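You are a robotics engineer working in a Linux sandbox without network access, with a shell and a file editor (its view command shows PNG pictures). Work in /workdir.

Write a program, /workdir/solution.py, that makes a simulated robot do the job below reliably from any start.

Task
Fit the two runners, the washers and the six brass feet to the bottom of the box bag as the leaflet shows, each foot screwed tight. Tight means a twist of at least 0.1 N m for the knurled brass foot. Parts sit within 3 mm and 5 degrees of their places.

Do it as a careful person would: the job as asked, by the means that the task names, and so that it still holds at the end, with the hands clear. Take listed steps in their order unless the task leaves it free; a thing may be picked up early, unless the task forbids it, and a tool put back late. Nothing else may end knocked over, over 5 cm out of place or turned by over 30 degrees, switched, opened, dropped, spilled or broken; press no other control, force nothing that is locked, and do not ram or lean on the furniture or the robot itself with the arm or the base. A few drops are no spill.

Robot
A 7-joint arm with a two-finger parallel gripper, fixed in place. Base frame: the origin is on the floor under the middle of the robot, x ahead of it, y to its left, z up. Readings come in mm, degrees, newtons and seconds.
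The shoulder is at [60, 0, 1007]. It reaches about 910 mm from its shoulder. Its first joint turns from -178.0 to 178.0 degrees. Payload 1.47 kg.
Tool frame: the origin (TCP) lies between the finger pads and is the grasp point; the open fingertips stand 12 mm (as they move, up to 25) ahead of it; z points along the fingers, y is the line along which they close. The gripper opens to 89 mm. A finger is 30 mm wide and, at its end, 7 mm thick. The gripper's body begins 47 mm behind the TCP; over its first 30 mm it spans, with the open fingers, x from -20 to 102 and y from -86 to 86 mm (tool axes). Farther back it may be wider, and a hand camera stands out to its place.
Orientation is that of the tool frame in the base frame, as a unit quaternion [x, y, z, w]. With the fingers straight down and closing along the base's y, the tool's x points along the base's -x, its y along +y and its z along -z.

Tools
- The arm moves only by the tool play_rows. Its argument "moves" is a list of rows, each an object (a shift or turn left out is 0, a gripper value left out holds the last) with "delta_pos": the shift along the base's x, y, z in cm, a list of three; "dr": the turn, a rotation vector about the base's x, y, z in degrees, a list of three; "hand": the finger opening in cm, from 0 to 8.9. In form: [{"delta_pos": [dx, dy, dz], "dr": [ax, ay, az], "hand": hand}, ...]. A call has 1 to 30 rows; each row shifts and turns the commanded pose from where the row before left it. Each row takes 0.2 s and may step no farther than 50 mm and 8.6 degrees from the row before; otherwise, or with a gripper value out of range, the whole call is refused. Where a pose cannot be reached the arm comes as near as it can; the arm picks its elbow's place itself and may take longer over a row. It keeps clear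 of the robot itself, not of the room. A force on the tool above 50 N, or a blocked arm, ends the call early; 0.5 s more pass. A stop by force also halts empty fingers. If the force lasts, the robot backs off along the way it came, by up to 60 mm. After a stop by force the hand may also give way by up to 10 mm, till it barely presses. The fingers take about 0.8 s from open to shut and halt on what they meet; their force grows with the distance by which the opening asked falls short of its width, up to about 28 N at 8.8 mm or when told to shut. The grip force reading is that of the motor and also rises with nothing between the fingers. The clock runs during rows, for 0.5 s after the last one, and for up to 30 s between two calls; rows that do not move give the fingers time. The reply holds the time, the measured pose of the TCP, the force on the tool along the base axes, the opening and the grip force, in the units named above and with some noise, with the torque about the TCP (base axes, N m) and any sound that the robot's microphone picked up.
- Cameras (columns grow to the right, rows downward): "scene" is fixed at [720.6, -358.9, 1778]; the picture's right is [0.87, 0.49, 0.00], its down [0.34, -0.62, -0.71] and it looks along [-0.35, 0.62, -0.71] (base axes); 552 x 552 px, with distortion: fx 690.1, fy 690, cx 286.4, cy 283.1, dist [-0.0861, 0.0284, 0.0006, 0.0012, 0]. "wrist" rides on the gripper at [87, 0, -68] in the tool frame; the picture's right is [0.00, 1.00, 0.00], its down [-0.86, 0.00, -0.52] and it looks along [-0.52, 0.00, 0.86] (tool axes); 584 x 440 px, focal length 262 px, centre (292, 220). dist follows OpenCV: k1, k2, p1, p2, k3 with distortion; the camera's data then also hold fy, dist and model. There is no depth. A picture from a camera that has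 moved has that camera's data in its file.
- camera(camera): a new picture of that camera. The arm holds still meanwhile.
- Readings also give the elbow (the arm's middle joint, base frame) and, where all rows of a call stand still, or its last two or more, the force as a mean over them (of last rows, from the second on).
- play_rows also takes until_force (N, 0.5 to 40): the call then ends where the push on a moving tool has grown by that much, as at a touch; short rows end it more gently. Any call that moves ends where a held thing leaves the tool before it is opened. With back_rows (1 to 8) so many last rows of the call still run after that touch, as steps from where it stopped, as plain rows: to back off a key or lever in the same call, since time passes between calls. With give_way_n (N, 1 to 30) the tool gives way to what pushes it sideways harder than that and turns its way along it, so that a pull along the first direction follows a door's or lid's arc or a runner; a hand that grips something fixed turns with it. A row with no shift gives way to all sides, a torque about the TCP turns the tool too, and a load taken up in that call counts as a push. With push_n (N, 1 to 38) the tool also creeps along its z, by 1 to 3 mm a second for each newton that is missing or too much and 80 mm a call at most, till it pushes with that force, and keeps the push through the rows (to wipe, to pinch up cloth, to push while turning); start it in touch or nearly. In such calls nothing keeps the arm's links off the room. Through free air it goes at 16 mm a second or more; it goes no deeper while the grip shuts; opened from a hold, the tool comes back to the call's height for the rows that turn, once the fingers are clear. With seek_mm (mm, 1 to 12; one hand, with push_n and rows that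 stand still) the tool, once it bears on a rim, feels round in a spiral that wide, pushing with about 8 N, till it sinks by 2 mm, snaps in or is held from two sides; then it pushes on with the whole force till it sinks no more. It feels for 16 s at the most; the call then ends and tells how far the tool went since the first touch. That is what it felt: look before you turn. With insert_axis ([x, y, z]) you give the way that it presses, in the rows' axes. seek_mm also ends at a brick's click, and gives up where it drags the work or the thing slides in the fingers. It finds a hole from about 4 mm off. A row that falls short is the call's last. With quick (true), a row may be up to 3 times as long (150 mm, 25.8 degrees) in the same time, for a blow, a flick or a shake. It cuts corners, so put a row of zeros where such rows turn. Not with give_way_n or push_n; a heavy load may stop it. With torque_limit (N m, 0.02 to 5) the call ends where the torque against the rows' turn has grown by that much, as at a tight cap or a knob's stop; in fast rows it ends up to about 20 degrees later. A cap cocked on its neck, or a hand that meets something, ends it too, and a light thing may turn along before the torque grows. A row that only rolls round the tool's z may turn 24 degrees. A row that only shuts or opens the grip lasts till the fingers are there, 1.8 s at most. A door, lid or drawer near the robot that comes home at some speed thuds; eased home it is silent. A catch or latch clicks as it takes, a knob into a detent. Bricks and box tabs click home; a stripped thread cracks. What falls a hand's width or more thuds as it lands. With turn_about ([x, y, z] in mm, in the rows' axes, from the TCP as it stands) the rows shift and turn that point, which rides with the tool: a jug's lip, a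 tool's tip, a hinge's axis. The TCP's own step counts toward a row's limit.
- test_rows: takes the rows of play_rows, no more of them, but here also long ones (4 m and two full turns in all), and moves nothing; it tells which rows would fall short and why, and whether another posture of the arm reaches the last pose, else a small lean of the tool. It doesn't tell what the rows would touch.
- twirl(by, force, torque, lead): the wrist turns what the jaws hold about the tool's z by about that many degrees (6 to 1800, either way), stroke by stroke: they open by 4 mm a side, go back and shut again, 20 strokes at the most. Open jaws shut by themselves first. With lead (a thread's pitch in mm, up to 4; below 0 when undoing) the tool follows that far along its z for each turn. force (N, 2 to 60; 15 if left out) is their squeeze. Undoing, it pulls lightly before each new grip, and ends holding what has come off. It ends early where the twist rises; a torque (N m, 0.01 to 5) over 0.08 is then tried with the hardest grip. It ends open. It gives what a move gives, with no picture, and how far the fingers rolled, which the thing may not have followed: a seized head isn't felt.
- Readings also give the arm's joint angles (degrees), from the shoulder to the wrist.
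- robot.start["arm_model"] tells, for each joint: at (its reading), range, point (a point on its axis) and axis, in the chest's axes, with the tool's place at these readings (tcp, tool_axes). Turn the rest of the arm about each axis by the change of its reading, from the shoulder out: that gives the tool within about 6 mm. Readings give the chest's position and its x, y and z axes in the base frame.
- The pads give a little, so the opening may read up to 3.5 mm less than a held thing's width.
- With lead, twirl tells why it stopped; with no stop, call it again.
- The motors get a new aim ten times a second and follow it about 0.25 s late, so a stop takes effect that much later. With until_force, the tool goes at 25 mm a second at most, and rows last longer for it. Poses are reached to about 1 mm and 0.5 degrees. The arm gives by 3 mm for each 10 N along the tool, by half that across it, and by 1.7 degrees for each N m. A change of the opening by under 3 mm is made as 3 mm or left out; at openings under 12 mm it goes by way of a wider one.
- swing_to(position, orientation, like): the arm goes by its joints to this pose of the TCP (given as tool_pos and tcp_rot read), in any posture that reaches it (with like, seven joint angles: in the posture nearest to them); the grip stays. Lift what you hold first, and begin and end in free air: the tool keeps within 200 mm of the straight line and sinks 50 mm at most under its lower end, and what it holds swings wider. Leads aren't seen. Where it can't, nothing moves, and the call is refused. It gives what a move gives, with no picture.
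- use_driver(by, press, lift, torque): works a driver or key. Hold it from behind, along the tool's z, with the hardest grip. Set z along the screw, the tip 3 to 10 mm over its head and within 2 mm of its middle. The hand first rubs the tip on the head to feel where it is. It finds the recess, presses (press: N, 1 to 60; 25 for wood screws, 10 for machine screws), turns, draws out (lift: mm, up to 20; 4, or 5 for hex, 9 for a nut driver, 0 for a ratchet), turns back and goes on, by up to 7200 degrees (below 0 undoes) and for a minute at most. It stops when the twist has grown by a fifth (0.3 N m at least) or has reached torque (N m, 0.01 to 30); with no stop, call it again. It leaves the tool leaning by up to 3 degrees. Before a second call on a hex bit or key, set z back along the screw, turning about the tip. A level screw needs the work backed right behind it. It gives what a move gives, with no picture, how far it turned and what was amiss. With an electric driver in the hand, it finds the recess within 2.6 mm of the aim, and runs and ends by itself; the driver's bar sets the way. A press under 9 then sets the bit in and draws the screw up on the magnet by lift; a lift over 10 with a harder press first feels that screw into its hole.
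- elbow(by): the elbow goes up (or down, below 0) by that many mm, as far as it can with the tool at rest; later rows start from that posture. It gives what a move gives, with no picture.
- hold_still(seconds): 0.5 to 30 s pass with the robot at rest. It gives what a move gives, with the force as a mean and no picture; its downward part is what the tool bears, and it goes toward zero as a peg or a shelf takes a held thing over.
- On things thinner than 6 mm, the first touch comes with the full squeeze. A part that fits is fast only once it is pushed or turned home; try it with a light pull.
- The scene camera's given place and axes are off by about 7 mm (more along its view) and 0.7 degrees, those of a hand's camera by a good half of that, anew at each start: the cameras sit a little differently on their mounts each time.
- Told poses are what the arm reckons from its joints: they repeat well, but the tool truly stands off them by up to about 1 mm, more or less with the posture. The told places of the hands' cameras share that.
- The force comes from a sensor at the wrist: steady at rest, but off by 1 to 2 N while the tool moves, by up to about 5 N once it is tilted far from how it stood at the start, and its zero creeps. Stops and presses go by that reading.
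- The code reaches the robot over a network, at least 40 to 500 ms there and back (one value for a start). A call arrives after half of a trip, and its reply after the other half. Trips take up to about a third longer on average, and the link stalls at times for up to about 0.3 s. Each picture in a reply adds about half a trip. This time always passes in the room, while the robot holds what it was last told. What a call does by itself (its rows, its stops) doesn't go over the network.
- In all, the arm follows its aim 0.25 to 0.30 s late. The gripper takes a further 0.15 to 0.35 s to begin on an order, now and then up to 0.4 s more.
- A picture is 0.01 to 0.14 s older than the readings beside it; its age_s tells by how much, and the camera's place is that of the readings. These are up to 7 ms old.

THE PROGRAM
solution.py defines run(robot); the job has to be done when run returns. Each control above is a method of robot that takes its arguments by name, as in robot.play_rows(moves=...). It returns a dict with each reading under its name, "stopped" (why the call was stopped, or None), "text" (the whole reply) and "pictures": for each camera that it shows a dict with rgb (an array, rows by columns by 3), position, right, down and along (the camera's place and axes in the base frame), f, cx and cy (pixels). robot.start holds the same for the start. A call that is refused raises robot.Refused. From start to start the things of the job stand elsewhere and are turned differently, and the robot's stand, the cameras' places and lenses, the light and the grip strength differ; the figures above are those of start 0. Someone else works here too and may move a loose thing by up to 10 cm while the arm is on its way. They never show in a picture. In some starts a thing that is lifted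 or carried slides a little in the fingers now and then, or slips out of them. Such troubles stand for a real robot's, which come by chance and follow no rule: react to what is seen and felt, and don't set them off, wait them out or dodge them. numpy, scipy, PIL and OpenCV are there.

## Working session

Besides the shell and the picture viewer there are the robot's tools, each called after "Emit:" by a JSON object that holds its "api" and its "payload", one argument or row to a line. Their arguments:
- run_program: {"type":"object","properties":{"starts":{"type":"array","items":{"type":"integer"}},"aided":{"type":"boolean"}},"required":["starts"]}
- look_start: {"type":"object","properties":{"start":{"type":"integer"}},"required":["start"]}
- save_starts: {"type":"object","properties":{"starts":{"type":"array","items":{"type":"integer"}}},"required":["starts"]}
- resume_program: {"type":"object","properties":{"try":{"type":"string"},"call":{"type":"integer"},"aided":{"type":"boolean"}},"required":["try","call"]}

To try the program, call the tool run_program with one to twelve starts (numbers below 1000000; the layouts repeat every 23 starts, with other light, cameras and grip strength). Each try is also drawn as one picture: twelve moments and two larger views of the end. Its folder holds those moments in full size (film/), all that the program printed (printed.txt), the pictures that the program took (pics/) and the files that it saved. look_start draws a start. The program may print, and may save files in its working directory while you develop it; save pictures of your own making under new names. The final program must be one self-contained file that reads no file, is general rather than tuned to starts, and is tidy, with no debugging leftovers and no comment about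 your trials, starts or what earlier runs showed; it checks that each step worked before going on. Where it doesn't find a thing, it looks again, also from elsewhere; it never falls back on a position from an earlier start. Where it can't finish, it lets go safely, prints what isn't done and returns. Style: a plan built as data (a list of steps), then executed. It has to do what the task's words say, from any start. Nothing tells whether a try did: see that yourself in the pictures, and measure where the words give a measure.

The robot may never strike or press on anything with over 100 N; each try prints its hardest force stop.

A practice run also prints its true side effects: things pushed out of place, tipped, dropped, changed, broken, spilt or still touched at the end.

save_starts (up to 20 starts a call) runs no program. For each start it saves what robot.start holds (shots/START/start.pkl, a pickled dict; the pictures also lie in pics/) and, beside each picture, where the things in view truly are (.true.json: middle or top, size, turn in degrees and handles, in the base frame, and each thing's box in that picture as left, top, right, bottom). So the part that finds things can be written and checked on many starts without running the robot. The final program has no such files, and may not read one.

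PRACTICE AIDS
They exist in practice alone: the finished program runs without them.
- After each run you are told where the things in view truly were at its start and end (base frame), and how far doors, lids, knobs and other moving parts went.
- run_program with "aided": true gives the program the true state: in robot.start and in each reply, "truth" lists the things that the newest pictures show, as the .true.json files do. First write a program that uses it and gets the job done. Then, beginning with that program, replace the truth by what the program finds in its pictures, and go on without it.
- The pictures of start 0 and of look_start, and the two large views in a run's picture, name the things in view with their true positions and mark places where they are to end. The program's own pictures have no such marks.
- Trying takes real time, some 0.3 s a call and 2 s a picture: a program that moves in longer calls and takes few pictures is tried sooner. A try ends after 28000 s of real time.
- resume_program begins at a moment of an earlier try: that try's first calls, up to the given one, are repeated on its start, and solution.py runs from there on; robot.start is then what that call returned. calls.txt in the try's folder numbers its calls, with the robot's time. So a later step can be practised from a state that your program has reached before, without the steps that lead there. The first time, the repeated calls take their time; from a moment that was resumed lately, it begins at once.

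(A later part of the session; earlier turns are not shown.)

```bash
cd /workdir && cat src/b_vision.py
```

```text
# ---------------------------------------------------------------------------------------------
# Pictures

@dataclass(frozen=True)
class Edges:
    """Points of a body's outline in one view, and the places where they were seen."""
    view: "View"
    points: np.ndarray
    normals: np.ndarray
    pixels: np.ndarray
    share: float

    def misses(self, points):
        return ((self.view.project(points) - self.pixels) * self.normals).sum(axis=1)


def disc(diameter):
    size = int(diameter) | 1
    return cv2.getStructuringElement(cv2.MORPH_ELLIPSE, (size, size))


class View:
    """A picture with its camera. Colours are taken relative to `grey`, the table's colour."""

    def __init__(self, picture, mount=np.zeros(6), grey=np.full(3, 120.0)):
        self.rgb = np.asarray(picture["rgb"], np.float32)
        self.size = np.array(self.rgb.shape[1::-1])
        self.told = (np.array(picture["position"], float),
                     np.column_stack([picture[name] for name in ("right", "down", "along")]))
        self.focal = np.array([picture["f"], picture.get("fy", picture["f"])])
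        self.middle = np.array([picture["cx"], picture["cy"]])
        self.bend = np.array(picture.get("dist", (0, 0)), float)[:2]
        self.grey = grey
        self.remount(mount)

    def remount(self, mount):
        """Correct the told camera pose by a shift and a turn in the camera's own axes."""
        place, axes = self.told
        self.place = place + axes @ mount[:3]
        self.axes = axes @ Rot.from_rotvec(mount[3:], degrees=True).as_matrix()

    def project(self, points):
        local = (points - self.place) @ self.axes
        flat = local[..., :2] / np.maximum(local[..., 2:], 1e-3)
        if self.bend.any():
            square = np.minimum((flat ** 2).sum(-1, keepdims=True), 1.0)
            flat = flat * (1 + self.bend[0] * square + self.bend[1] * square ** 2)
        return flat * self.focal + self.middle

    def shows(self, points):
        pixels = self.project(points)
        return ((pixels > 1) & (pixels < self.size - 2)).all(axis=-1)

    def sample(self, image, points):
        """The image's values at a 2-D array of points; 0 outside the picture."""
        pixels = np.clip(self.project(points), -9999, 9999).astype(np.float32)
        return cv2.remap(image.astype(np.float32), pixels[..., 0], pixels[..., 1], cv2.INTER_LINEAR)

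    def lookup(self, mask, points):
        pixels = np.rint(np.clip(self.project(points), 0, self.size - 1)).astype(int)
        return mask[pixels[..., 1], pixels[..., 0]] & self.shows(points)

    def colours(self, blur):
        smooth = (cv2.GaussianBlur(self.rgb, (0, 0), blur) + 4) / (self.grey + 4)
        return smooth.astype(np.float32).transpose(2, 0, 1)

    def tones(self, blur):
        """Redness, yellowness and brightness as logarithms of ratios; 0 on the table."""
        red, green, blue = np.log(self.colours(blur))
        return red - green, green - blue, green

    @cached_property
    def brass(self):
        red, green, blue = np.log(self.colours(0.5) + 0.03)
        return np.clip(2 * green - red - blue, 0, 0.45)

    @cached_property
    def knurl(self):
        """Brass, also where it mirrors the bag's leather."""
        red, _, blue = np.log(self.colours(0.5) + 0.03)
        return np.clip(red - blue - 0.8, self.brass, 0.45)

    @cached_property
    def dark(self):
        red, _, blue = self.colours(0.5)
        return 0.4 * blue - red

    @cached_property
    def tan(self):
        red, green, blue = np.log(self.colours(0.8) + 0.03)
        return np.clip(np.minimum(2 * (red - green - 0.17), green - blue), 0, 0.3)

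    @cached_property
    def colourless(self):
        redness, yellowness, light = self.tones(1.0)
        return (np.hypot(redness - 0.05, yellowness - 0.03) < 0.17) & (light < -0.1)

    def leather(self):
        redness, yellowness, _ = self.tones(1.0)
        return (redness > 0.2) & (yellowness < 0.35 * redness)

    def floors(self):
        """Masks of the bare table, and of table and wooden boards together."""
        redness, yellowness, light = self.tones(1.3)
        table = ((np.abs(redness + 0.005) < 0.033) & (np.abs(yellowness) < 0.05)
                 & (light > -0.8) & (light < 0.45))
        wood = (np.abs(redness - 0.22) < 0.065) & (np.abs(yellowness - 0.3) < 0.1) & (light > -0.7)
        table, wood = (ndimage.binary_opening(mask, np.ones((4, 4))) for mask in (table, wood))
        return table, ndimage.binary_closing(table | wood, np.ones((5, 5)))

    def rim(self, body, count=36):
        """Evenly spaced points of a convex body's outline, with their outward normals."""
        pixels = self.project(body)
        corners = cv2.convexHull(pixels.astype(np.float32), returnPoints=False).ravel()
        corners = np.r_[corners, corners[0]]
        lengths = np.r_[0, np.cumsum(norm(np.diff(pixels[corners], axis=0)))]
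        marks = (np.arange(count) + 0.5) / count * lengths[-1]
        points = np.column_stack([np.interp(marks, lengths, column) for column in body[corners].T])
        along = np.diff(pixels[corners], axis=0)[np.searchsorted(lengths, marks) - 1]
        return points, unit(along[:, ::-1] * [1, -1])

    def edges(self, cue, body, slack):
        """Where `cue` falls off around a body that is up to `slack` pixels from its given place."""
        if self.shows(body).mean() < 0.6:
            return None
        points, normals = self.rim(body)
        points, normals = points[self.shows(points)], normals[self.shows(points)]
        image, pixels = getattr(self, cue), self.project(points)

        def fall(places):
            inner, outer = (cv2.remap(image, (places + step * normals).astype(np.float32), None,
                                      cv2.INTER_LINEAR) for step in (-0.8, 0.8))
            return inner - outer

        shifts = np.array(list(product(range(-slack, slack + 1), repeat=2)))
        fits = np.sqrt(np.maximum(fall(pixels + shifts[:, None]), 0)).mean(axis=1)
        pixels = pixels + shifts[fits.argmax()]
        steps = np.arange(-3, 3.01, 0.25)[:, None]
        falls = np.maximum(fall(pixels + steps[..., None] * normals), 1e-6)
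        peaks = (falls * np.exp(-steps ** 2 / 16)).argmax(axis=0)
        weights = falls ** 3 * (np.abs(steps - steps[peaks, 0]) < 1.3)
        pixels = pixels + ((weights * steps).sum(axis=0) / weights.sum(axis=0))[:, None] * normals
        sharp = (falls.max(axis=0) > 0.08) & (np.abs(steps[peaks, 0]) < 2.9)
        if sharp.mean() < 0.4:
            return None
        return Edges(self, points[sharp], normals[sharp], pixels[sharp], sharp.mean())


def find_leather(view):
    """Points of the largest patch of maroon leather, taken to lie level with the bag's bottom."""
    grid = Grid(Frame((0, 0), 0), (-900, 1000), (-1000, 1000), 2.0)
    mask = ndimage.binary_opening(view.sample(view.leather(), grid.points + UP * BAG_TOP) > 0.5,
                                  np.ones((9, 9)))
    labels, count = ndimage.label(mask)
    if not count:
        return np.zeros((0, 3))
    return grid.points[labels == 1 + np.bincount(labels.ravel())[1:].argmax()]


def table_colour(views, frame):
    """The commonest colour around the bag."""
    points = Grid(frame, (-230, 130), (-300, 300), 6.0).points + UP * TABLE
    colours = np.vstack([view.sample(cv2.GaussianBlur(view.rgb, (0, 0), 1.5), points)[view.shows(points)]
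                         for view in views])
    hues = -np.diff(np.log(colours + 4))
    counts, edges = np.histogramdd(hues, [np.arange(-0.4, 0.4, 0.01)] * 2)
    peak = np.unravel_index(ndimage.gaussian_filter(counts, 1).argmax(), counts.shape)
    return np.median(colours[norm(hues - edges[0][list(peak)] - 0.005) < 0.03], axis=0)


def calibrate(views, frame):
    """Fit the camera's mounting error and the bag's place to the studs' outlines in all views."""
    bodies = [stud(0).body + [x, y, STUD_LENGTH] for x, y in product(STUD_ROWS, STUD_COLUMNS)]

    def misfit(guess):
        for view in views:
            view.remount(guess[:6])
        bag = Frame(guess[6:8], guess[9])
        misses = [edges.misses(bag.world(points + UP * guess[8])) + guess[10] for edges, points in seen]
        return np.concatenate(misses + [guess[:6] * 0.05])

    guess = np.r_[np.zeros(6), frame.origin[:2], BAG_TOP, frame.yaw, 0.0]
    for slack in (22, 6, 1):
        frame, top = Frame(guess[6:8], guess[9]), UP * guess[8]
        found = [view.edges("brass", frame.world(body + top), slack) for view in views for body in bodies]
        seen = [(edges, frame.local(edges.points) - top) for edges in found if edges]
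        if len(seen) < 20:
            raise Setback("the studs are not seen")
        guess = least_squares(misfit, guess, loss="cauchy", f_scale=0.25 + slack / 4).x
        error = np.median(np.abs(misfit(guess)))
    if error > 0.7:
        raise Setback("the studs do not agree between the pictures")
    return guess[:6], Frame(guess[6:8], guess[9]), guess[8]


def spots(view, kind, grid, level):
    """Where round marks of a kind's size and colour appear, if they are at this level."""
    diameter = np.ptp(kind.marks[-1][1][:, 0]) / grid.cell
    points = grid.points + UP * level
    cue = view.sample(view.brass if kind is FOOT else -view.colours(0.5)[0], points)
    if kind is FOOT:
        mask, fitting, sizes = cue > 0.24, np.ones_like(cue), (0.65, 1.55)
    elif kind is WASHER:
        mask = cue > 0.72 * cv2.morphologyEx(cue, cv2.MORPH_OPEN, disc(1.5 * diameter))
        fitting, sizes = view.sample(view.colourless, points), (0.8, 1.3)
    else:
        mask = cue > 0.82 * cv2.morphologyEx(cue, cv2.MORPH_OPEN, disc(2.2 * diameter))
        fitting, sizes = view.sample(view.tan > 0.2, points), (0.6, 1.7)
    mask = ndimage.binary_opening(ndimage.binary_fill_holes(mask), disc(0.5 * diameter))
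    fitting = ndimage.uniform_filter(fitting, int(17 / grid.cell))
    found = []
    for contour in cv2.findContours(mask.astype(np.uint8), cv2.RETR_EXTERNAL, cv2.CHAIN_APPROX_NONE)[0]:
        (column, row), across, _ = cv2.minAreaRect(contour)
        across = (np.array(across) + 1) / diameter
        if sizes[0] < across.min() and across.max() < sizes[1] and fitting[int(row), int(column)] > 0.5:
            found.append(grid.frame.world([*(grid.corner + np.array([row, column]) * grid.cell), level]))
    return found


def triangulate(views, kind, grid, level):
    """Marks near this level on which at least two views agree."""
    rays = [(view.place, spot) for view in views for spot in spots(view, kind, grid, level)]
    if not rays:
        return []
    eyes, hits = np.array(rays).transpose(1, 0, 2)
    across = np.eye(3) - np.einsum("ni,nj->nij", unit(hits - eyes), unit(hits - eyes))

    def crossing(chosen):
        return np.linalg.solve(across[chosen].sum(0), np.einsum("nij,nj->i", across[chosen], hits[chosen]))

    options = []
    for pair in map(list, combinations(range(len(rays)), 2)):
        if norm(np.diff(hits[pair], axis=0)) < 20 and norm(np.diff(eyes[pair], axis=0)) > 40:
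            misses = norm(np.einsum("nij,nj->ni", across, crossing(pair) - hits))
            if misses[pair].max() < 1.5 and abs(crossing(pair)[2] - level) < 16:
                options.append(((misses < 3).sum() - misses[pair].max(), crossing(misses < 3)))
    marks = []
    for _, mark in sorted(options, key=lambda option: -option[0]):
        if all(norm((mark - other)[:2]) > 14 for other in marks):
            marks.append(mark)
    return marks


def detect(views, kind, grid, level):
    """Parts of a kind that lie on or a little above this level, the clearest first."""
    marks = triangulate(views, kind, grid, level + 10)
    if kind is RUNNER:
        parts = [Part(kind, (one + other - UP * kind.height) / 2, about_z(bearing(one - other)))
                 for one, other in combinations(marks, 2)
                 if abs(norm(one - other) - np.ptp(STUD_COLUMNS)) < 4
                 and norm(marks - (one + other) / 2).min() < 5]
    else:
        parts = [Part(kind, mark) for mark in marks]
    found = []
    for part in parts:
        fits = [adjust(part, [view], 5 * view.axes.T[:2], slacks=(2,))[1] for view in views]
        if np.sort(fits)[1] < 1.1:
            found.append((np.sort(fits)[1], part))
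    return [part for _, part in sorted(found, key=lambda entry: entry[0])]


def adjust(part, views, shifts, twists=(), slacks=(6, 1)):
    """Fit a part to its edges; `shifts` and `twists` are the motions to be expected of it.

    Returns the part, the mean miss in pixels and the number of views that showed it.
    """
    shifts, twists = np.reshape(shifts, (-1, 3)), np.reshape(twists, (-1, 3))
    amounts = np.zeros(len(shifts) + len(twists) + 1)

    def moved(by):
        return part.nudged(by[:len(shifts)] @ shifts, by[len(shifts):-1] @ twists)

    def misfit(by):
        trial = moved(by)
        misses = [edges.misses(trial.place + trial.turn.apply(points)) for edges, points in seen]
        return np.r_[np.concatenate(misses) + by[-1] / 4, by]

    for slack in slacks:
        fitted = moved(amounts)
        found = [view.edges(cue, points, slack) for view in views for cue, points in fitted.marks()]
        seen = [(edges, fitted.turn.inv().apply(edges.points - fitted.place)) for edges in found if edges]
        if not seen:
            return part, np.inf, 0
        amounts = least_squares(misfit, amounts, loss="soft_l1", f_scale=0.4, xtol=1e-3, ftol=1e-3).x
    error = np.minimum(np.abs(misfit(amounts)[:-len(amounts)]), 2).mean()
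    share = np.mean([edges.share for edges, _ in seen])
    return moved(amounts), error + (1 - share), len({edges.view for edges, _ in seen})


def hole_contrast(foot, views):
    """How much darker than its surroundings the hole is, where the pose would put it in sight."""
    ring = foot.place + foot.turn.apply(np.vstack([lathe((r, FOOT.side[0]), count=8) for r in (1, 5)]))
    contrasts = []
    for view in views:
        if -foot.axis @ unit(view.place - foot.place) > 0.4:
            hole, face = np.median(view.sample(view.rgb[..., 0], ring.reshape(2, 8, 3)), axis=1)
            contrasts.append(1 - hole / max(face, 1))
    return np.mean(contrasts) if contrasts else None


def locate(part, views):
    """The part's exact pose from two or more views, or None if they do not show it there."""
    anywhere = 10 * np.eye(3)
    rough = part
    part, _, count = adjust(part, views, anywhere, 10 * UP, slacks=(6,))
    if count < 2 or norm(part.place - rough.place) > 10:
        return None
    guesses = [part]
    if part.kind is FOOT:
        attitudes = [(0, 0), (180, 0)] + [(90, yaw) for yaw in range(0, 360, 60)]
        guesses = [replace(part, turn=Rot.from_euler("yz", angles, degrees=True)) for angles in attitudes]
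    fits = []
    for guess in guesses:
        fit, error, count = adjust(guess, views, anywhere, 20 * np.eye(3), slacks=(2, 1, 0))
        contrast = hole_contrast(fit, views) if part.kind is FOOT else None
        doubt = 0 if contrast is None else np.clip(0.3 - contrast, -0.2, 0.3)
        fits.append((error + doubt if count >= 2 else np.inf, fit))
    error, part = min(fits, key=lambda fit: fit[0])
    if error > 1.0:
        return None
    lean = part.tilt - 90 * round(part.tilt / 90)
    resting = part.nudged(np.zeros(3), unit(np.cross(part.axis, UP) + 1e-9) * lean)
    resting, resting_error, _ = adjust(resting, views, anywhere, 20 * UP, slacks=(1, 0))
    if abs(lean) > (4 if part.kind is RUNNER else 12) and error < 0.75 * resting_error:
        return part
    if part.kind is WASHER and abs(resting.bottom - PEG_SHOULDER) < 2:
        return adjust(resting.nudged(UP * (PEG_SHOULDER - resting.bottom)), views, anywhere[:2], slacks=(1,))[0]
    return resting
```

```bash
cd /workdir && cat src/c_terrain.py src/d_planning.py
```

```text
# ---------------------------------------------------------------------------------------------
# Obstacles

def patch(shape, corners, margin):
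    """A mask of the convex hull of some (column, row) points, grown by a margin."""
    mask = np.zeros(shape, np.uint8)
    cv2.fillConvexPoly(mask, cv2.convexHull(np.rint(corners).astype(np.int32)), 1)
    return cv2.dilate(mask, disc(2 * margin)) > 0


class Terrain:
    """Heights of everything on the bench: what is not seen to be free counts as taken."""

    def __init__(self, views, frame, top, parts):
        self.grid = Grid(frame, (-252, 420), (-560, 460), 2.0)
        self.height = np.full(self.grid.x.shape, TALLEST)
        self.fields = None
        for view in views:
            self.carve(view, parts)
        self.edge = self.find_edge(views)
        self.add_leaflet()
        self.add_bag(top)
        self.height[(self.grid.y > self.edge - 8) | (self.grid.x == self.grid.x.min())] = TABLE
        self.height[self.grid.y > self.edge + WALL_GAP] = 2000
        for part in parts:
            self.put(part)

    def find_edge(self, views):
        """The table's edge by the wall: a step into shadow that runs all along the bench."""
        strip = Grid(self.grid.frame, (-240, 100), (200, 460), 2.0)
        steps = []
        for view in views:
            light = view.sample(view.tones(1.0)[2], strip.points + UP * TABLE)
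            shown = view.shows(strip.points + UP * TABLE)
            steps.append(np.ma.array(light[:, 2:] - light[:, :-2], mask=~(shown[:, 2:] & shown[:, :-2])))
        return strip.y[0, 1 + np.ma.median(np.ma.vstack(steps), axis=0).argmin()]

    def carve(self, view, parts):
        """A line of sight that ends on the table, a board or a part passes over whatever is below."""
        table, low = view.floors()
        for part in parts:
            if view.shows(part.place):
                low |= patch(low.shape, view.project(part.body), 4)
        for level in np.arange(TABLE, TALLEST, 8):
            doubtful = self.height > level
            seen = view.lookup(low if level > TABLE else table, self.grid.points[doubtful] + UP * level)
            self.height[doubtful] = np.where(seen, level, self.height[doubtful])

    def add_leaflet(self):
        """The leaflet leans back from the front edge of the large hidden patch behind the bag."""
        x, y = self.grid.x, self.grid.y
        hidden = ndimage.binary_opening((self.height > TABLE) & (x > CRADLE_HALF[0] + 10) & (y < self.edge),
                                        np.ones((15, 15)))
        labels, count = ndimage.label(hidden)
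        if not count:
            return
        sheet = labels == 1 + np.bincount(labels.ravel())[1:].argmax()
        ys, xs = y[0, sheet.any(0)], x[sheet.argmax(0), 0][sheet.any(0)]
        gap = len(ys) // 4
        slope = np.median((xs[gap:] - xs[:-gap]) / (ys[gap:] - ys[:-gap]))
        offset = np.median(xs - slope * ys)
        ends = (ys + slope * xs)[np.abs(xs - slope * ys - offset) < 5]
        behind, along = x - slope * y - offset, y + slope * x
        under = (behind > -6) & (along > ends.min() - 6) & (along < ends.max() + 6)
        rise = 8 * np.ceil(np.maximum(behind + 2, 0) / np.tan(np.radians(LEAFLET_LEAN)) / 8)
        self.height[under] = np.minimum(TABLE + rise, TALLEST)[under]

    def add_bag(self, top):
        box, height = self.grid.box, self.height
        beside = box(np.add(CRADLE_HALF, 30))
        height[beside & (self.grid.x < CRADLE_HALF[0] + 10)] = np.minimum(
            height[beside & (self.grid.x < CRADLE_HALF[0] + 10)], TABLE + 24)
        height[box(CRADLE_HALF)] = CRADLE_TOP
        height[box((8, 90), middle=(-BAG_HALF[0], 0))] = top - 24
        height[box(BAG_HALF, 15)] = top
        for spot in product(STUD_ROWS, STUD_COLUMNS):
            height[box((3, 3), middle=spot)] = top + STUD_LENGTH

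    def under(self, part, margin):
        self.fields = None
        return patch(self.height.shape, np.column_stack(self.grid.cells(part.body)[::-1]), margin)

    def put(self, part):
        mask = self.under(part, 0)
        self.height[mask] = np.maximum(self.height[mask], 2 * np.ceil(part.top / 2))

    def take(self, part):
        """Clear the place where a part lies, down to the table or board under it."""
        if not self.on_bag(part.place):
            mask = self.under(part, 2) & ~self.grid.box(CRADLE_HALF) & (self.grid.y <= self.edge)
            level = TABLE if part.bottom < TABLE + 4 else BOARD
            self.height[mask] = np.minimum(self.height[mask], level)

    def on_bag(self, point):
        return (np.abs(self.grid.frame.local(point)[:2]) < BAG_HALF).all()

    def level(self, points):
        return self.height[self.grid.cells(points)]

    def hides(self, eye, point):
        line = point + np.linspace(25, 300, 56)[:, None] * unit(eye - point)
        return (self.level(line) > line[:, 2])[line[:, 2] < eye[2]].any()

    def room(self, points):
        """The least sideways distance from the points to anything taller; below 0 inside it."""
        if self.fields is None:
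            self.levels = np.r_[0, np.unique(self.height)[:-1]]
            self.fields = np.array([self.distances(self.height > level) for level in self.levels])
        layer = np.searchsorted(self.levels, points[..., 2], side="right") - 1
        return self.fields[(layer, *self.grid.cells(points))].min()

    def distances(self, taken):
        outside, inside = (np.minimum(cv2.distanceTransform(mask.astype(np.uint8), cv2.DIST_L2, 5), 30)
                           for mask in (~taken, taken))
        return ((outside - inside + taken - 0.5) * self.grid.cell).astype(np.float16)


def loft(*sections, spacing):
    """Points on a skin stretched over closed outlines that have equally many corners."""
    points = []
    for near, far in zip(map(np.array, sections), map(np.array, sections[1:])):
        for share in np.linspace(0, 1, int(norm(far - near).max() / spacing) + 2):
            ring = near + share * (far - near)
            points += [np.linspace(a, b, int(norm(b - a) / spacing) + 1, endpoint=False)
                       for a, b in zip(ring, np.roll(ring, 1, axis=0))]
    return np.vstack(points)


def oblong(z, xs, ys):
    return [(xs[i], ys[j], z) for i, j in ((0, 0), (0, 1), (1, 1), (1, 0))]


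def octagon(z, thick, thin, wide):
    half = [(-thin, wide), (thin, wide), (thick, 15), (thick, -15)]
    return [(sign * x, sign * y, z) for sign in (1, -1) for x, y in half]


HOUSING = np.vstack([
    loft(octagon(-48, 19, 16, 48), octagon(-78, 33, 21, 52), octagon(-150, 38, 24, 48), spacing=8),
    loft(oblong(-82, (-53, -30), (-15, 15)), oblong(-120, (-53, -30), (-15, 15)), spacing=7),
    loft(oblong(-63, (76, 98), (-13, 13)), oblong(-76, (70, 104), (-13, 13)),
         oblong(-98, (78, 104), (-13, 13)), spacing=8),
    np.linspace((75, 0, -85), (35, 0, -120), 8),
    lathe(*[(40, z) for z in range(-150, -290, -20)], count=16)])


@lru_cache
def fingers(opening):
    """Points on both fingers and, apart from them, on their knuckles."""
    inner, across = opening / 2, (-FINGER_HALF, FINGER_HALF)
    finger = loft(oblong(FINGER_TIP, across, (inner, inner + FINGER_THICKNESS)),
                  oblong(-22, across, (inner, inner + 13)), spacing=5)
    knuckle = loft(oblong(-24, (-7, 7), (inner, inner + 14)),
                   oblong(-46, (-7, 7), (inner, min(inner + 49, 86))),
                   oblong(-74, (-7, 7), (inner, 54)), spacing=8)
    return [np.vstack([points, points * [1, -1, 1]]) for points in (finger, knuckle)]


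class Body:
    """What the arm can reach, and the space that its hand and wrist take up."""

    def __init__(self, start):
        model = start["arm_model"]
        joints, tool_z = np.array(model["point"]), np.array(model["tool_axes"][2])
        self.shoulder = start["chest position"] + joints[1] @ np.array(start["chest axes"])
        self.upper_arm, self.forearm = norm(joints[3] - joints[1]), norm(joints[5] - joints[3])
        self.hand_length = (model["tcp"] - joints[5]) @ tool_z
        self.wrist_offset = norm(np.cross(model["tcp"] - joints[5], tool_z))

    def azimuth(self, place):
        return bearing(place - self.shoulder)

    def twist(self, pose):
        """Roughly the angle of the last joint."""
        return wrap(self.azimuth(pose.place) - pose.yaw)

    def between(self, start, goal, step):
        """Poses on the straight way to a goal; the yaw goes round where the last joint allows."""
        swing = (wrap(self.azimuth(goal.place) - self.azimuth(start.place))
                 - self.twist(goal) + self.twist(start))
        turns = np.array([swing, goal.pitch - start.pitch, goal.roll - start.roll])
        count = int(max(norm(goal.place - start.place) / step, norm(turns) / 7.5)) + 1
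        return [Pose(start.place + share * (goal.place - start.place),
                     *(share * turns + [start.yaw, start.pitch, start.roll]))
                for share in np.arange(1, count + 1) / count]

    def wrist(self, pose):
        along = pose.axes[2]
        heel = pose.place - self.hand_length * along
        inward = self.shoulder - heel
        return heel + self.wrist_offset * unit(inward - (inward @ along) * along)

    def slack(self, pose):
        """How far the wrist is from its outer and inner limits."""
        stretch = norm(self.wrist(pose) - self.shoulder)
        return min(self.upper_arm + self.forearm - stretch, stretch - 150)

    def posture(self, pose):
        """Roughly the joint angles with the elbow at its highest."""
        def corner(a, b, opposite):
            return np.degrees(np.arccos(np.clip((a * a + b * b - opposite ** 2) / (2 * a * b), -1, 1)))

        reach = self.wrist(pose) - self.shoulder
        outward, stretch = heading(bearing(reach)), norm(reach)
        forearm = (np.degrees(np.arctan2(reach @ outward, -reach[2]))
                   - corner(self.forearm, stretch, self.upper_arm) - FOREARM_CRANK)
        elbow = 180 + ELBOW_CRANK - corner(self.upper_arm, self.forearm, stretch)
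        hand = np.degrees(np.arctan2(pose.axes[2] @ outward, -pose.axes[2, 2]))
        return np.array([bearing(reach), 180 - elbow - forearm, 0, elbow, 0, forearm - hand, self.twist(pose)])

    def points(self, pose, opening):
        """Points on the hand and the wrist; all but the fingers are lowered by a margin."""
        finger, knuckle = fingers(opening)
        wrist = self.wrist(pose)
        inward = unit(self.shoulder - wrist)
        right = unit(np.cross(UP, inward))
        forearm = [wrist + back * inward + side * right - (48 - 0.2 * max(back, 0)) * UP
                   for back in range(-40, 130, 20) for side in range(-45, 106, 15)]
        rest = np.vstack([pose.world(knuckle), pose.world(HOUSING), forearm])
        return np.vstack([pose.world(finger), rest - 4 * UP])


# ---------------------------------------------------------------------------------------------
# Planning

@dataclass(frozen=True, eq=False)
class Visit:
    """A pose low down and the path by which the hand leaves it, with the room along that path."""
    pose: Pose
    way: np.ndarray
    curl: np.ndarray = 0.0
    room: float = np.inf

    def backed(self, distance):
        return self.pose.shifted(self.way * distance + self.curl * distance ** 2)

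    @property
    def length(self):
        return max(CRUISE - self.pose.place[2], 40) / self.way[2]

    def path(self, start, end, step=12):
        return [self.backed(at) for at in np.linspace(start, end, int(abs(end - start) / step) + 2)[1:]]

    def shifted(self, shift):
        return replace(self, pose=self.pose.shifted(shift))


def penalty(room):
    return 2 * max(8 - room, 0) + 6 * max(2 - room, 0) if room > -2 else np.inf


def lowest_tip(pose, opening):
    return pose.world(fingers(opening)[0])[:, 2].min()


def release_pitch(hold):
    """The pitch at which to set a part down, and the tilt that it is left to fall through.

    A foot that is upside down is first laid on its side.
    """
    for goal, allowed in ((hold.lean, 35), (hold.lean - np.copysign(90, hold.lean), 16)):
        pitch = np.clip(goal, *PITCH_RANGE)
        if abs(goal - pitch) <= allowed:
            return pitch, abs(goal - pitch), goal == hold.lean
    return pitch, abs(goal - pitch), False


class Planner:
    """Chooses poses and paths that the arm can reach and that keep clear of the terrain."""

    def __init__(self, body, terrain):
        self.body, self.terrain, self.frame = body, terrain, terrain.grid.frame

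    def reaches(self, pose, spare=2.0):
        *_, bend, twist = self.body.posture(pose)
        return self.body.slack(pose) >= spare and bend >= MIN_BEND and abs(twist) <= MAX_TWIST

    def room(self, poses, opening, hold=None):
        least = np.inf
        for pose in poses:
            points = self.body.points(pose, opening)
            if hold:
                points = np.vstack([points, hold.part(pose).body + 2 * UP])
            least = min(least, self.terrain.room(points))
        return least

    def route(self, start, goal, opening, hold):
        """The most direct of a few ways to the goal that has room enough."""
        def raised(pose):
            return pose.shifted(UP * max(CRUISE - pose.place[2], 0))

        def over_bag(pose):
            return Pose(self.frame.world([-30, 0, CRUISE + 20]), pose.yaw)

        def merit(corners):
            poses = [pose for leg in zip([start] + corners, corners) for pose in self.body.between(*leg, 20)]
            if any(self.body.slack(pose) < 0 for pose in poses[1:]):
                return -np.inf
            return min(self.room(poses, opening, hold), enough)

        enough = min(25, self.room([start, goal], opening, hold) - 2)
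        up, down = raised(start), raised(goal)
        routes = [[], [up, down], [up, replace(up, place=down.place), down],
                  [up, replace(down, place=up.place), down], [up, over_bag(up), over_bag(down), down]]
        best = max(([*corners, goal] for corners in routes), key=merit)
        if merit(best) < min(enough, 3):
            raise Setback("there is no free way")
        return best

    def visit(self, pose, opening, hold=None):
        """The roomiest way in to a pose; at full stretch it has to curl towards the robot."""
        inward = unit((self.body.shoulder - pose.place) * [1, 1, 0])
        ways = (-pose.axes[2], unit(UP - pose.axes[2]), UP)
        best, most = Visit(pose, UP, room=-np.inf), min(self.room([pose], opening, hold), 12)
        for curl, way in product((0, 1 / 1100, 1 / 500), ways):
            visit = Visit(pose, way, curl * inward)
            poses = [pose] + visit.path(0, visit.length, 10)
            if best.room < most and all(self.reaches(pose) for pose in poses):
                visit = replace(visit, room=min(self.room(poses, opening, hold), most))
                best = max(best, visit, key=lambda visit: visit.room)
        return best

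    def sights(self, part):
        """Poses from which the camera has a close, free view of a part, the best first."""
        options = sorted(product((175, 215, 260, 320), (0.47, 0.85), range(0, 360, 45), (0, 45, -45, 90, -90),
                                 (CAMERA_PITCH, 10, 50)),
                         key=lambda option: option[0] * (1 + option[1]) + abs(option[3]) + abs(option[4] - 31))
        for height, slant, side, yaw, pitch in options:
            sight = UP + slant * heading(self.frame.yaw + 90 + side)
            eye = part.place + height * sight
            pose = Pose(eye, self.frame.yaw + yaw, pitch).bringing(CAMERA, eye)
            seen = (part.body - eye) @ replace(pose, pitch=pitch - CAMERA_PITCH).axes.T
            ahead, aside = (seen[:, :2] / seen[:, 2:]).T
            if (ahead.min() > -0.08 and ahead.max() < 0.7 and np.abs(aside).max() < 0.95
                    and self.reaches(pose, 30)
                    and not any(self.terrain.hides(eye, point) for point in part.body[::len(part.body) // 9])
                    and self.room([pose, pose.shifted(UP * 40)], part.kind.width + GAP) >= 20):
                yield sight, pose

    def lookouts(self, part):
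        """Two poses from which the camera sees a part closely, from different sides."""
        for apart in (0.6, 0.3):
            sights = self.sights(part)
            for first, pose in islice(sights, 1):
                for second, other in sights:
                    if norm(first - second) > apart:
                        return pose, other
        raise Setback(f"the {part.kind.name} cannot be looked at closely")

    def finger_pose(self, part, yaw, pitch, roll, offset):
        """The pose that puts the pads on a part `offset` from their middle, as low as is wanted."""
        kind = part.kind
        pose = Pose(part.place, yaw, pitch, roll).bringing(np.array([offset, 0, 0]), part.place)
        floors = self.terrain.level(part.place + np.outer((-1, 1), pose.axes[1]) * (kind.width / 2 + 8))
        wanted = -7.0 if roll else kind.tips if part.tilt < 12 and not pitch else min(kind.tips, 1.0)
        low = max(part.bottom + wanted, min(max(part.bottom, floors.min()), floors.max()) + 1.0)
        return pose.shifted(pose.axes[2] * (low - lowest_tip(pose, kind.width + GAP)) / pose.axes[2, 2])

    def grip_cost(self, part, pose):
        """How poor a grip is: little of the part on the pads, or awkward to set down."""
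        hold = Hold.of(part, pose)
        held = hold.part(pose)
        across = np.cross(held.axis, pose.axes[1])
        line = held.place + np.linspace(*part.kind.side, 12)[:, None] * held.axis
        strip = (np.stack([line - 2 * across, line + 2 * across]) - pose.place) @ pose.axes.T
        share = ((np.abs(strip[..., 0]) < FINGER_HALF - 1) & (strip[..., 2] < FINGER_TIP)).all(0).mean()
        pitch, fall, upright = release_pitch(hold)
        release = replace(pose, pitch=pitch, roll=0)
        drop = hold.part(release).bottom - lowest_tip(release, part.kind.width)
        if share < 0.4 or fall > (35 if upright else 16) or drop > 7:
            return np.inf
        return 8 * (1 - share) + 0.4 * fall + max(drop - 1, 0) + (0 if upright else 15)

    def grasp(self, part, shunned):
        """The best visit that takes the part, avoiding attitudes that have failed on it."""
        kind = part.kind
        pitches = (0, 2, 5, 8, 12, 16, 22, 30, 38, 44, 50, -5, -10, -15, -20)
        offsets = (0, -6, -12, 6, 12)
        if kind is RUNNER:
            yaws, pitches, offsets = bearing(part.turn.apply([1, 0, 0])) + np.array([0, 180]), (0, 8, -8), (0,)
        elif 12 < part.tilt < 168:
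            yaws = bearing(part.axis) + np.array([0, 180])
        else:
            yaws = self.frame.yaw + np.arange(0, 360, 15)
        azimuth = self.body.azimuth(part.place)

        def plainness(option):
            yaw, pitch, roll, offset = option
            regrip = 6 if kind is FOOT and (pitch or roll or offset) else 0
            tried = sum(abs(wrap(yaw - pose.yaw)) < 25 and abs(pitch - pose.pitch) < 6 for pose in shunned)
            return (0.15 * abs(pitch) + 0.5 * abs(roll) + 0.2 * abs(offset) + 0.01 * abs(wrap(yaw - azimuth))
                    + regrip + 30 * tried)

        best = (np.inf, None)
        for option in sorted(product(yaws, pitches, (0, 7, -7, 13, -13, 18, -18), offsets), key=plainness):
            cost = plainness(option)
            if cost >= best[0]:
                break
            pose = self.finger_pose(part, *option)
            if not self.reaches(pose):
                continue
            cost += penalty(self.room([pose], kind.width + GAP)) + 0.3 * max(12 - self.body.slack(pose), 0)
            if cost < best[0]:
                cost += self.grip_cost(part, pose)
            if cost < best[0]:
                visit = self.visit(pose, kind.width + GAP)
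                cost += penalty(visit.room) - penalty(self.room([pose], kind.width + GAP))
                best = min(best, (cost, visit), key=lambda entry: entry[0])
        if not best[1]:
            raise Setback(f"the {kind.name} cannot be reached where it lies")
        return best[1]

    def fitting(self, hold, seat):
        """A visit that brings the held part straight down to its seat."""
        turns = (90, -90) if hold.kind is RUNNER else range(-180, 180, 15)
        poses = [Pose(seat.place, self.frame.yaw + turn, 0 if hold.kind is FOOT else hold.lean)
                 .bringing(hold.middle, seat.place) for turn in turns]
        visits = [Visit(pose, UP) for pose in poses if self.reaches(pose) and self.reaches(pose.shifted(UP * 50))]
        if not visits:
            raise Setback(f"the {hold.kind.name}'s stud cannot be reached")

        def cost(visit):
            cramped = max(320 - norm(self.body.wrist(visit.pose) - self.body.shoulder), 0)
            return (penalty(self.room([visit.backed(20)], hold.kind.width + GAP)) + 0.1 * cramped
                    + 0.03 * abs(self.body.twist(visit.pose)))

        return min(visits, key=cost)

    def resting_place(self, hold, top, taken):
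        """A visit that sets the held part down on the bag, in the lane between the studs."""
        pitch = release_pitch(hold)[0]
        best = (np.inf, None)
        for column, yaw in product((-42.5, 42.5, 0), range(0, 360, 30)):
            spot = self.frame.world([0, column, top])
            pose = Pose(spot, self.frame.yaw + yaw, pitch).bringing(hold.middle, spot)
            low = min(hold.part(pose).bottom, lowest_tip(pose, hold.kind.width) - 0.5)
            visit = self.visit(pose.shifted(UP * (top - low)), hold.kind.width + GAP, hold)
            crowded = any(norm((place - spot)[:2]) < 40 for place in taken)
            cramped = max(320 - norm(self.body.wrist(pose) - self.body.shoulder), 0)
            cost = penalty(visit.room) + 100 * crowded + 0.1 * cramped + 0.01 * abs(self.body.twist(pose))
            best = min(best, (cost, visit), key=lambda entry: entry[0])
        if not best[1]:
            raise Setback(f"there is nowhere to set the {hold.kind.name} down")
        return best[1]
```

```bash
cd /workdir && cat src/e_arm.py src/f_job.py
```

```text
# ---------------------------------------------------------------------------------------------
# The arm

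class Arm:
    """Moves the tool and keeps track of the pose that it was last told to take."""

    def __init__(self, robot):
        self.robot, self.reading = robot, robot.start
        self.body = Body(robot.start)
        self.aim = self.pose

    @property
    def pose(self):
        return Pose.read(self.reading)

    @property
    def width(self):
        return self.reading["grip_width"]

    @property
    def contorted(self):
        """Whether the posture has drifted far from the plain one."""
        joints = self.reading["joint angles"]
        return abs(joints[2]) > 50 or abs(joints[4]) > 90 or joints[5] < 10

    def call(self, name, **arguments):
        try:
            reply = getattr(self.robot, name)(**arguments)
        except self.robot.Refused as refusal:
            raise Setback(f"{name} was refused: {refusal}") from None
        if "tool_pos" in reply:
            self.reading = reply
        return reply

    def act(self, name, **arguments):
        """A call that leaves the tool where it sees fit. Returns why it stopped, if it did."""
        stopped = self.call(name, **arguments)["stopped"]
        self.aim = self.pose
        return stopped

    def follow(self, corners, step=35, opening=None, **options):
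        """Go through poses in straight lines. Returns why the arm stopped, if it did."""
        poses = [self.aim]
        for corner in corners:
            poses += self.body.between(poses[-1], corner, step)
        rows = [{"delta_pos": ((b.place - a.place) / 10).tolist(),
                 "dr": (b.turn * a.turn.inv()).as_rotvec(degrees=True).tolist()}
                for a, b in zip(poses, poses[1:])] + [{}, {}, {}]
        if opening is not None:
            rows[0]["hand"] = opening / 10
        self.aim = poses[-1]
        for first in range(0, len(rows), 30):
            stopped = self.call("play_rows", moves=rows[first:first + 30], **options)["stopped"]
            if stopped:
                self.aim = self.pose
                return stopped
        miss = norm(self.pose.place - self.aim.place)
        if miss > 0.8 or np.degrees((self.pose.turn * self.aim.turn.inv()).magnitude()) > 0.5:
            self.aim = self.pose
        return "it fell short" if miss > 4 else None

    def move(self, *corners, **options):
        stopped = self.follow(corners, **options)
        if stopped:
            raise Setback(f"the arm was stopped: {stopped}")

    def feel(self, path, force):
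        """Creep along closely spaced poses until something is touched. Returns how far short it ended."""
        way = unit(path[-1].place - self.aim.place)
        self.follow(path, until_force=force)
        return (path[-1].place - self.pose.place) @ way

    def grip(self, opening):
        self.call("play_rows", moves=[{"hand": opening / 10}, {}, {}])

    def swing(self, goal):
        """Go to a pose by the joints, into the plain elbow-up posture."""
        stopped = self.act("swing_to", position=goal.place.tolist(),
                           orientation=goal.turn.as_quat().tolist(), like=self.body.posture(goal).tolist())
        if stopped:
            raise Setback(f"the arm was stopped: {stopped}")
        self.act("hold_still", seconds=0.5)

    def picture(self, camera="wrist"):
        return self.call("camera", camera=camera)["pictures"][camera]


# ---------------------------------------------------------------------------------------------
# The job

class Job:
    """The actions of which the plan is made, and what has been learnt on the way."""

    def __init__(self, robot):
        self.arm = Arm(robot)
        self.mount, self.grey = np.zeros(6), np.full(3, 120.0)
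        self.frame = self.top = self.planner = None
        self.stock = None       # the loose parts, if they are known
        self.hold = None        # the part between the jaws
        self.visit = None       # the visit on which the hand is, while it is low down
        self.misses = []        # (place, pose) of the tries that came to nothing
        self.surveys = 0
        self.fitted = []

    # Moving about

    def look(self):
        return View(self.arm.picture(), self.mount, self.grey)

    def leave(self):
        """Come back up the way the hand went down."""
        if self.visit:
            visit, self.visit = self.visit, None
            risen = (self.arm.aim.place - visit.pose.place)[2] / visit.way[2]
            visit = visit.shifted(self.arm.aim.place - visit.backed(risen).place)
            self.arm.move(*visit.path(risen, max(visit.length, risen + 5), 28))

    def go(self, pose):
        self.leave()
        if self.arm.contorted:
            self.straighten()
        self.arm.move(*self.route(pose))

    def route(self, pose):
        return self.planner.route(self.arm.aim, pose, round(self.arm.width), self.hold)

    def home(self):
        place = self.frame.world([-100, 0, CRUISE + 90])
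        return Pose(place, self.arm.body.azimuth(place))

    def straighten(self):
        """Bring the arm back to its plain posture, well above the bag."""
        arm, home = self.arm, self.home()
        if arm.follow(self.route(home)):
            arm.move(arm.aim.shifted(UP * (home.place - arm.aim.place)[2]))
        arm.swing(home)

    def enter(self, visit, short):
        """Go in along a visit's path until `short` of its pose; where it is tight, by feel."""
        self.go(visit.backed(visit.length))
        self.visit = visit
        self.arm.move(*visit.path(visit.length, short), **({"until_force": 6} if visit.room < 5 else {}))

    def within_reach(self, pose):
        inward = unit((self.arm.body.shoulder - pose.place) * [1, 1, 0])
        while self.arm.body.slack(pose) < 15 and (self.arm.body.shoulder - pose.place) @ inward > 400:
            pose = pose.shifted(10 * inward)
        return pose

    # Finding things

    def hover(self, spot):
        """Look straight down on a spot from high up."""
        azimuth = self.arm.body.azimuth(spot)
        self.arm.swing(self.within_reach(
            Pose(spot * [1, 1, 0] - 70 * heading(azimuth) + UP * LOOKOUT, azimuth, CAMERA_PITCH)))
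        return find_leather(self.look())

    def sightings(self):
        """Patches of leather: in the fixed camera's picture, then on a sweep over the bench."""
        yield max((find_leather(View(picture)) for picture in (self.arm.picture("scene"), self.arm.picture())),
                  key=len)
        for azimuth in (0, -35, 35):
            yield self.hover(self.arm.body.shoulder + 450 * heading(azimuth))

    def find_bag(self):
        """Set up the bench frame from the outline of the bag."""
        self.arm.move(self.arm.aim.shifted(UP * max(LOOKOUT - self.arm.aim.place[2], 0)))
        for leather in self.sightings():
            if len(leather) < 500:
                continue
            leather = self.hover(leather.mean(axis=0))
            if len(leather) < 500:
                continue
            middle, sides, angle = cv2.minAreaRect(leather[:, :2].astype(np.float32))
            if np.allclose(np.sort(sides), np.multiply(BAG_HALF, 2), atol=45):
                azimuth = self.arm.body.azimuth(np.r_[middle, 0])
                across = angle + (90 if sides[0] > sides[1] else 0)
                self.frame = Frame(middle, azimuth + (across - azimuth + 90) % 180 - 90)
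                return
        raise Setback("the bag is not seen")

    def tour(self, stations):
        """Pictures from poses in the bench frame that are above everything."""
        pictures = []
        for *place, yaw, pitch in stations:
            self.arm.move(self.within_reach(Pose(self.frame.world(place), self.frame.yaw + yaw, pitch)))
            pictures.append(self.arm.picture())
        return pictures

    def overview(self):
        """Pictures of the whole bench, from other places each time."""
        shift = 30 * heading(135 * self.surveys) * (self.surveys > 0)
        self.surveys += 1
        return self.tour([(*(place + shift), 0, CAMERA_PITCH) for place in OVERVIEW])

    def get_bearings(self):
        """Find the bag, calibrate the hand's camera on its studs and map the bench."""
        self.find_bag()
        far = self.overview()
        self.grey = table_colour([View(picture) for picture in far], self.frame)
        views = [View(picture, grey=self.grey) for picture in far + self.tour(STUD_VIEWS)]
        self.mount, self.frame, self.top = calibrate(views, self.frame)
        self.map(views[:len(far)])

    def map(self, views):
        bench = Grid(self.frame, (-300, 280), (-440, 380), 1.5)
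        parts = [adjust(part, views, 5 * np.eye(3))[0]
                 for kind in STACK for part in detect(views, kind, bench, TABLE)]
        self.planner = Planner(self.arm.body, Terrain(views, self.frame, self.top, parts + self.fitted))
        bag = Grid(self.frame, (-130, 130), (-190, 190), 1.5)
        parts += [part for kind in STACK for part in detect(views, kind, bag, self.top)]
        self.stock = [part for part in parts if not any(part.near(seat) for seat in self.fitted)]

    def choose(self, kind):
        """The loose part to take next: one on the bag, else the outer runner or the clearest part."""
        if self.stock is None or not any(part.kind is kind for part in self.stock):
            self.go(self.home())
            self.arm.grip(WIDE_OPEN)
            self.map([View(picture, self.mount, self.grey) for picture in self.overview()])
        parts = [part for part in self.stock if part.kind is kind]
        if not parts:
            raise Setback(f"no loose {kind.name} is seen")
        return min(parts, key=lambda part: (len(self.missed(part)), not self.planner.terrain.on_bag(part.place),
                                            self.frame.local(part.place)[0] * (kind is RUNNER)))

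    def missed(self, part):
        return [pose for place, pose in self.misses if norm(place - part.place) < 12]

    # Taking and setting down

    def pick(self, kind):
        """Take a loose part and lift it clear."""
        arm = self.arm
        rough = self.choose(kind)
        shunned = [pose for pose in self.missed(rough) if pose]
        stock, self.stock = self.stock, None
        self.misses.append((rough.place, None))
        self.planner.terrain.take(rough)
        self.leave()
        arm.grip(kind.width + GAP)
        views = []
        for pose in self.planner.lookouts(rough):
            self.go(pose)
            views.append(self.look())
        part = locate(rough, views)
        if not part:
            raise Setback(f"the {kind.name} is not where it was seen")
        visit = self.planner.grasp(part, shunned)
        self.enter(visit, 30)
        shift = self.last_look(part)
        part, self.visit = part.nudged(shift), visit.shifted(shift)
        self.misses[-1] = (rough.place, visit.pose)
        short = arm.feel(self.visit.path(30, 0, 2), 5)
        if short > 3:
            raise Setback(f"the fingers met something {short:.0f} mm above the {kind.name}")
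        arm.grip(0)
        if abs(arm.width - kind.width) > 3:
            raise Setback(f"the jaws shut to {arm.width:.0f} mm instead of on the {kind.name}")
        self.hold = Hold.of(part, arm.pose)
        self.leave()
        self.check_grip()
        self.misses.pop()
        self.stock = [other for other in stock if other is not rough]

    def last_look(self, part):
        """Make sure that the part is still there. Returns how far it is from where it was seen."""
        view = self.look()
        if self.planner.terrain.hides(view.place, part.place):
            return np.zeros(3)
        fit, error, _ = adjust(part, [view], 2 * np.eye(3)[:2], slacks=(6, 1))
        if error > 1.2 or norm(fit.place - part.place) > 4:
            raise Setback(f"the {part.kind.name} has moved")
        return fit.place - part.place

    def check_grip(self):
        if abs(self.arm.width - self.hold.kind.width) > 4:
            kind, self.hold = self.hold.kind, None
            raise Setback(f"the {kind.name} has slipped out of the fingers")

    def let_go(self):
        self.arm.grip(self.hold.kind.width + GAP)
        self.hold = None

    def set_down(self):
        """Put the held part on the bag, between the studs, from where it can be taken squarely."""
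        taken = [part.place for part in self.stock or ()]
        visit = self.planner.resting_place(self.hold, self.top, taken)
        self.enter(visit, 10)
        self.check_grip()
        self.arm.feel(visit.path(10, -3, 1), 2.5)
        part = self.hold.part(self.arm.pose)
        self.let_go()
        self.leave()
        if self.stock is not None:
            self.stock.append(Part(part.kind, part.place, about_z(bearing(part.turn.apply([1, 0, 0])))))

    # Fitting

    def seat(self, kind, spot):
        """A part as it is to end up."""
        below = sum(other.height for other in STACK[:STACK.index(kind)])
        spot = (spot[0], 0) if kind is RUNNER else spot
        return Part(kind, self.frame.world([*spot, self.top + below + kind.height / 2]),
                    about_z(self.frame.yaw + 90))

    def ready(self, hold):
        """Whether a part is held so that it can go on a stud."""
        if hold.kind is FOOT:
            return abs(hold.lean) < 3 and abs(hold.middle[0]) < 1.5
        return PITCH_RANGE[0] <= hold.lean <= PITCH_RANGE[1]

    def bag_shift(self, view, seat):
        """How far the studs by a seat appear from where the bench frame has them."""
        shifts = []
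        for spot in product(STUD_ROWS, STUD_COLUMNS):
            tip = self.frame.world([*spot, self.top + STUD_LENGTH])
            stack = sum(kind.height for kind in STACK
                        if any(self.seat(kind, spot).near(part) for part in self.fitted))
            across, along = np.abs(self.frame.local(tip) - self.frame.local(seat.place))[:2]
            if across > 1 if seat.kind is RUNNER else across + along < 1:
                fit, error, _ = adjust(Part(stud(stack), tip), [view], 2 * np.eye(3)[:2], slacks=(5, 1))
                if error < 1.2:
                    shifts.append(fit.place - tip)
        if not shifts:
            raise Setback("the stud is not where it was")
        return np.median(shifts, axis=0)

    def line_up(self, seat):
        """Hover over a seat and see how the part lies in the jaws; then aim the visit exactly."""
        arm, kind = self.arm, seat.kind
        self.enter(self.planner.fitting(self.hold, seat), self.top + STUD_LENGTH - seat.bottom + 22)
        self.check_grip()
        view, pose = self.look(), arm.pose
        x, y, z = pose.axes
        held, error, _ = adjust(self.hold.part(pose), [view], [2 * x, 0.5 * y, z], [3 * y], slacks=(8, 1))
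        if error > 1.2:
            raise Setback(f"the {kind.name} is not seen in the jaws as expected")
        self.hold = Hold.of(held, pose)
        level = replace(arm.aim, pitch=self.hold.lean) if kind is RUNNER else arm.aim
        goal = seat.place + self.bag_shift(view, seat) + arm.aim.place - pose.place
        self.visit = Visit(level.bringing(pose.axes @ (held.place - pose.place), goal), UP)

    def lower(self, seat):
        """Put the held part on its stud, as far as it goes without force."""
        kind, entry = seat.kind, self.top + STUD_LENGTH - seat.bottom
        self.line_up(seat)
        self.arm.move(self.visit.backed(entry + 6), step=12)
        short = self.arm.feel(self.visit.path(entry + 6, -2, 1), 3) - 2
        self.check_grip()
        if short > (3 if kind is RUNNER else entry - 0.3):
            raise Setback(f"the {kind.name} does not go on its stud")

    def tighten(self):
        """Screw down the foot that is between the jaws."""
        self.hold = None
        for _ in range(4):
            stopped = self.arm.act("twirl", by=1800, lead=THREAD_PITCH, torque=TORQUE)
            if stopped and "torque" in stopped:
                return
            if stopped:
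                raise Setback(f"the foot was not screwed on: {stopped}")
        raise Setback("the foot does not get tight")

    def confirm(self, seat):
        """Rise a little and see that the part sits where it belongs."""
        self.arm.move(self.arm.aim.shifted(UP * 25))
        outline = replace(seat, kind=replace(seat.kind, marks=seat.kind.marks[:1]))
        fit, error, _ = adjust(outline, [self.look()], 3 * np.eye(3)[:2], slacks=(8, 1))
        if error > 1.2 or norm(fit.place - seat.place) > 2.5:
            raise Setback(f"the {seat.kind.name} does not sit in its place")

    def fetch(self, kind):
        """Get a part into the jaws so that it can go on a stud, by way of the bag if need be."""
        for _ in range(3):
            if not self.hold:
                self.pick(kind)
            if self.ready(self.hold):
                return
            self.set_down()
        raise Setback(f"the {kind.name} cannot be taken squarely")

    def fit(self, kind, spot):
        seat = self.seat(kind, spot)
        self.fetch(kind)
        self.lower(seat)
        stock, self.stock = self.stock, None
        if kind is FOOT:
            self.tighten()
        else:
            self.let_go()
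        self.confirm(seat)
        self.leave()
        self.stock = stock
        self.fitted.append(seat)
        self.planner.terrain.put(seat)

    def withdraw(self):
        self.go(self.home())

    def recover(self):
        """After a setback: free the fingers unless they hold a part, and come up."""
        if self.hold:
            self.check_grip()
        elif self.arm.width < 15:
            self.arm.grip(FOOT.width + GAP)
        elif self.arm.reading["finger_force"] > 10:
            self.arm.grip(min(self.arm.width + GAP, WIDE_OPEN))
        self.leave()


@dataclass(frozen=True)
class Step:
    title: str
    action: object
    arguments: tuple = ()


def make_plan():
    rows = dict(zip(("far", "near"), STUD_ROWS))
    columns = dict(zip(("left", "middle", "right"), STUD_COLUMNS))
    plan = [Step("find the bag and the parts", Job.get_bearings)]
    plan += [Step(f"lay the {row} runner", Job.fit, (RUNNER, (rows[row], 0))) for row in rows]
    for kind, verb in ((WASHER, "put on"), (FOOT, "screw on")):
        plan += [Step(f"{verb} the {row} {column} {kind.name}", Job.fit, (kind, (rows[row], columns[column])))
                 for row, column in product(rows, columns)]
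    return plan + [Step("withdraw the hand", Job.withdraw)]


def attempt(job, step):
    """Carry out a step, trying again after setbacks. Returns whether it was done."""
    for again in range(TRIES):
        try:
            if again:
                job.recover()
            step.action(job, *step.arguments)
            return True
        except Setback as setback:
            print(f"{step.title}: {setback}")
    return False


def run(robot):
    job, plan = Job(robot), make_plan()
    for number, step in enumerate(plan):
        if not attempt(job, step):
            print("Not done:", "; ".join(step.title for step in plan[number:]))
            return
    print("The runners, washers and feet are fitted.")
```

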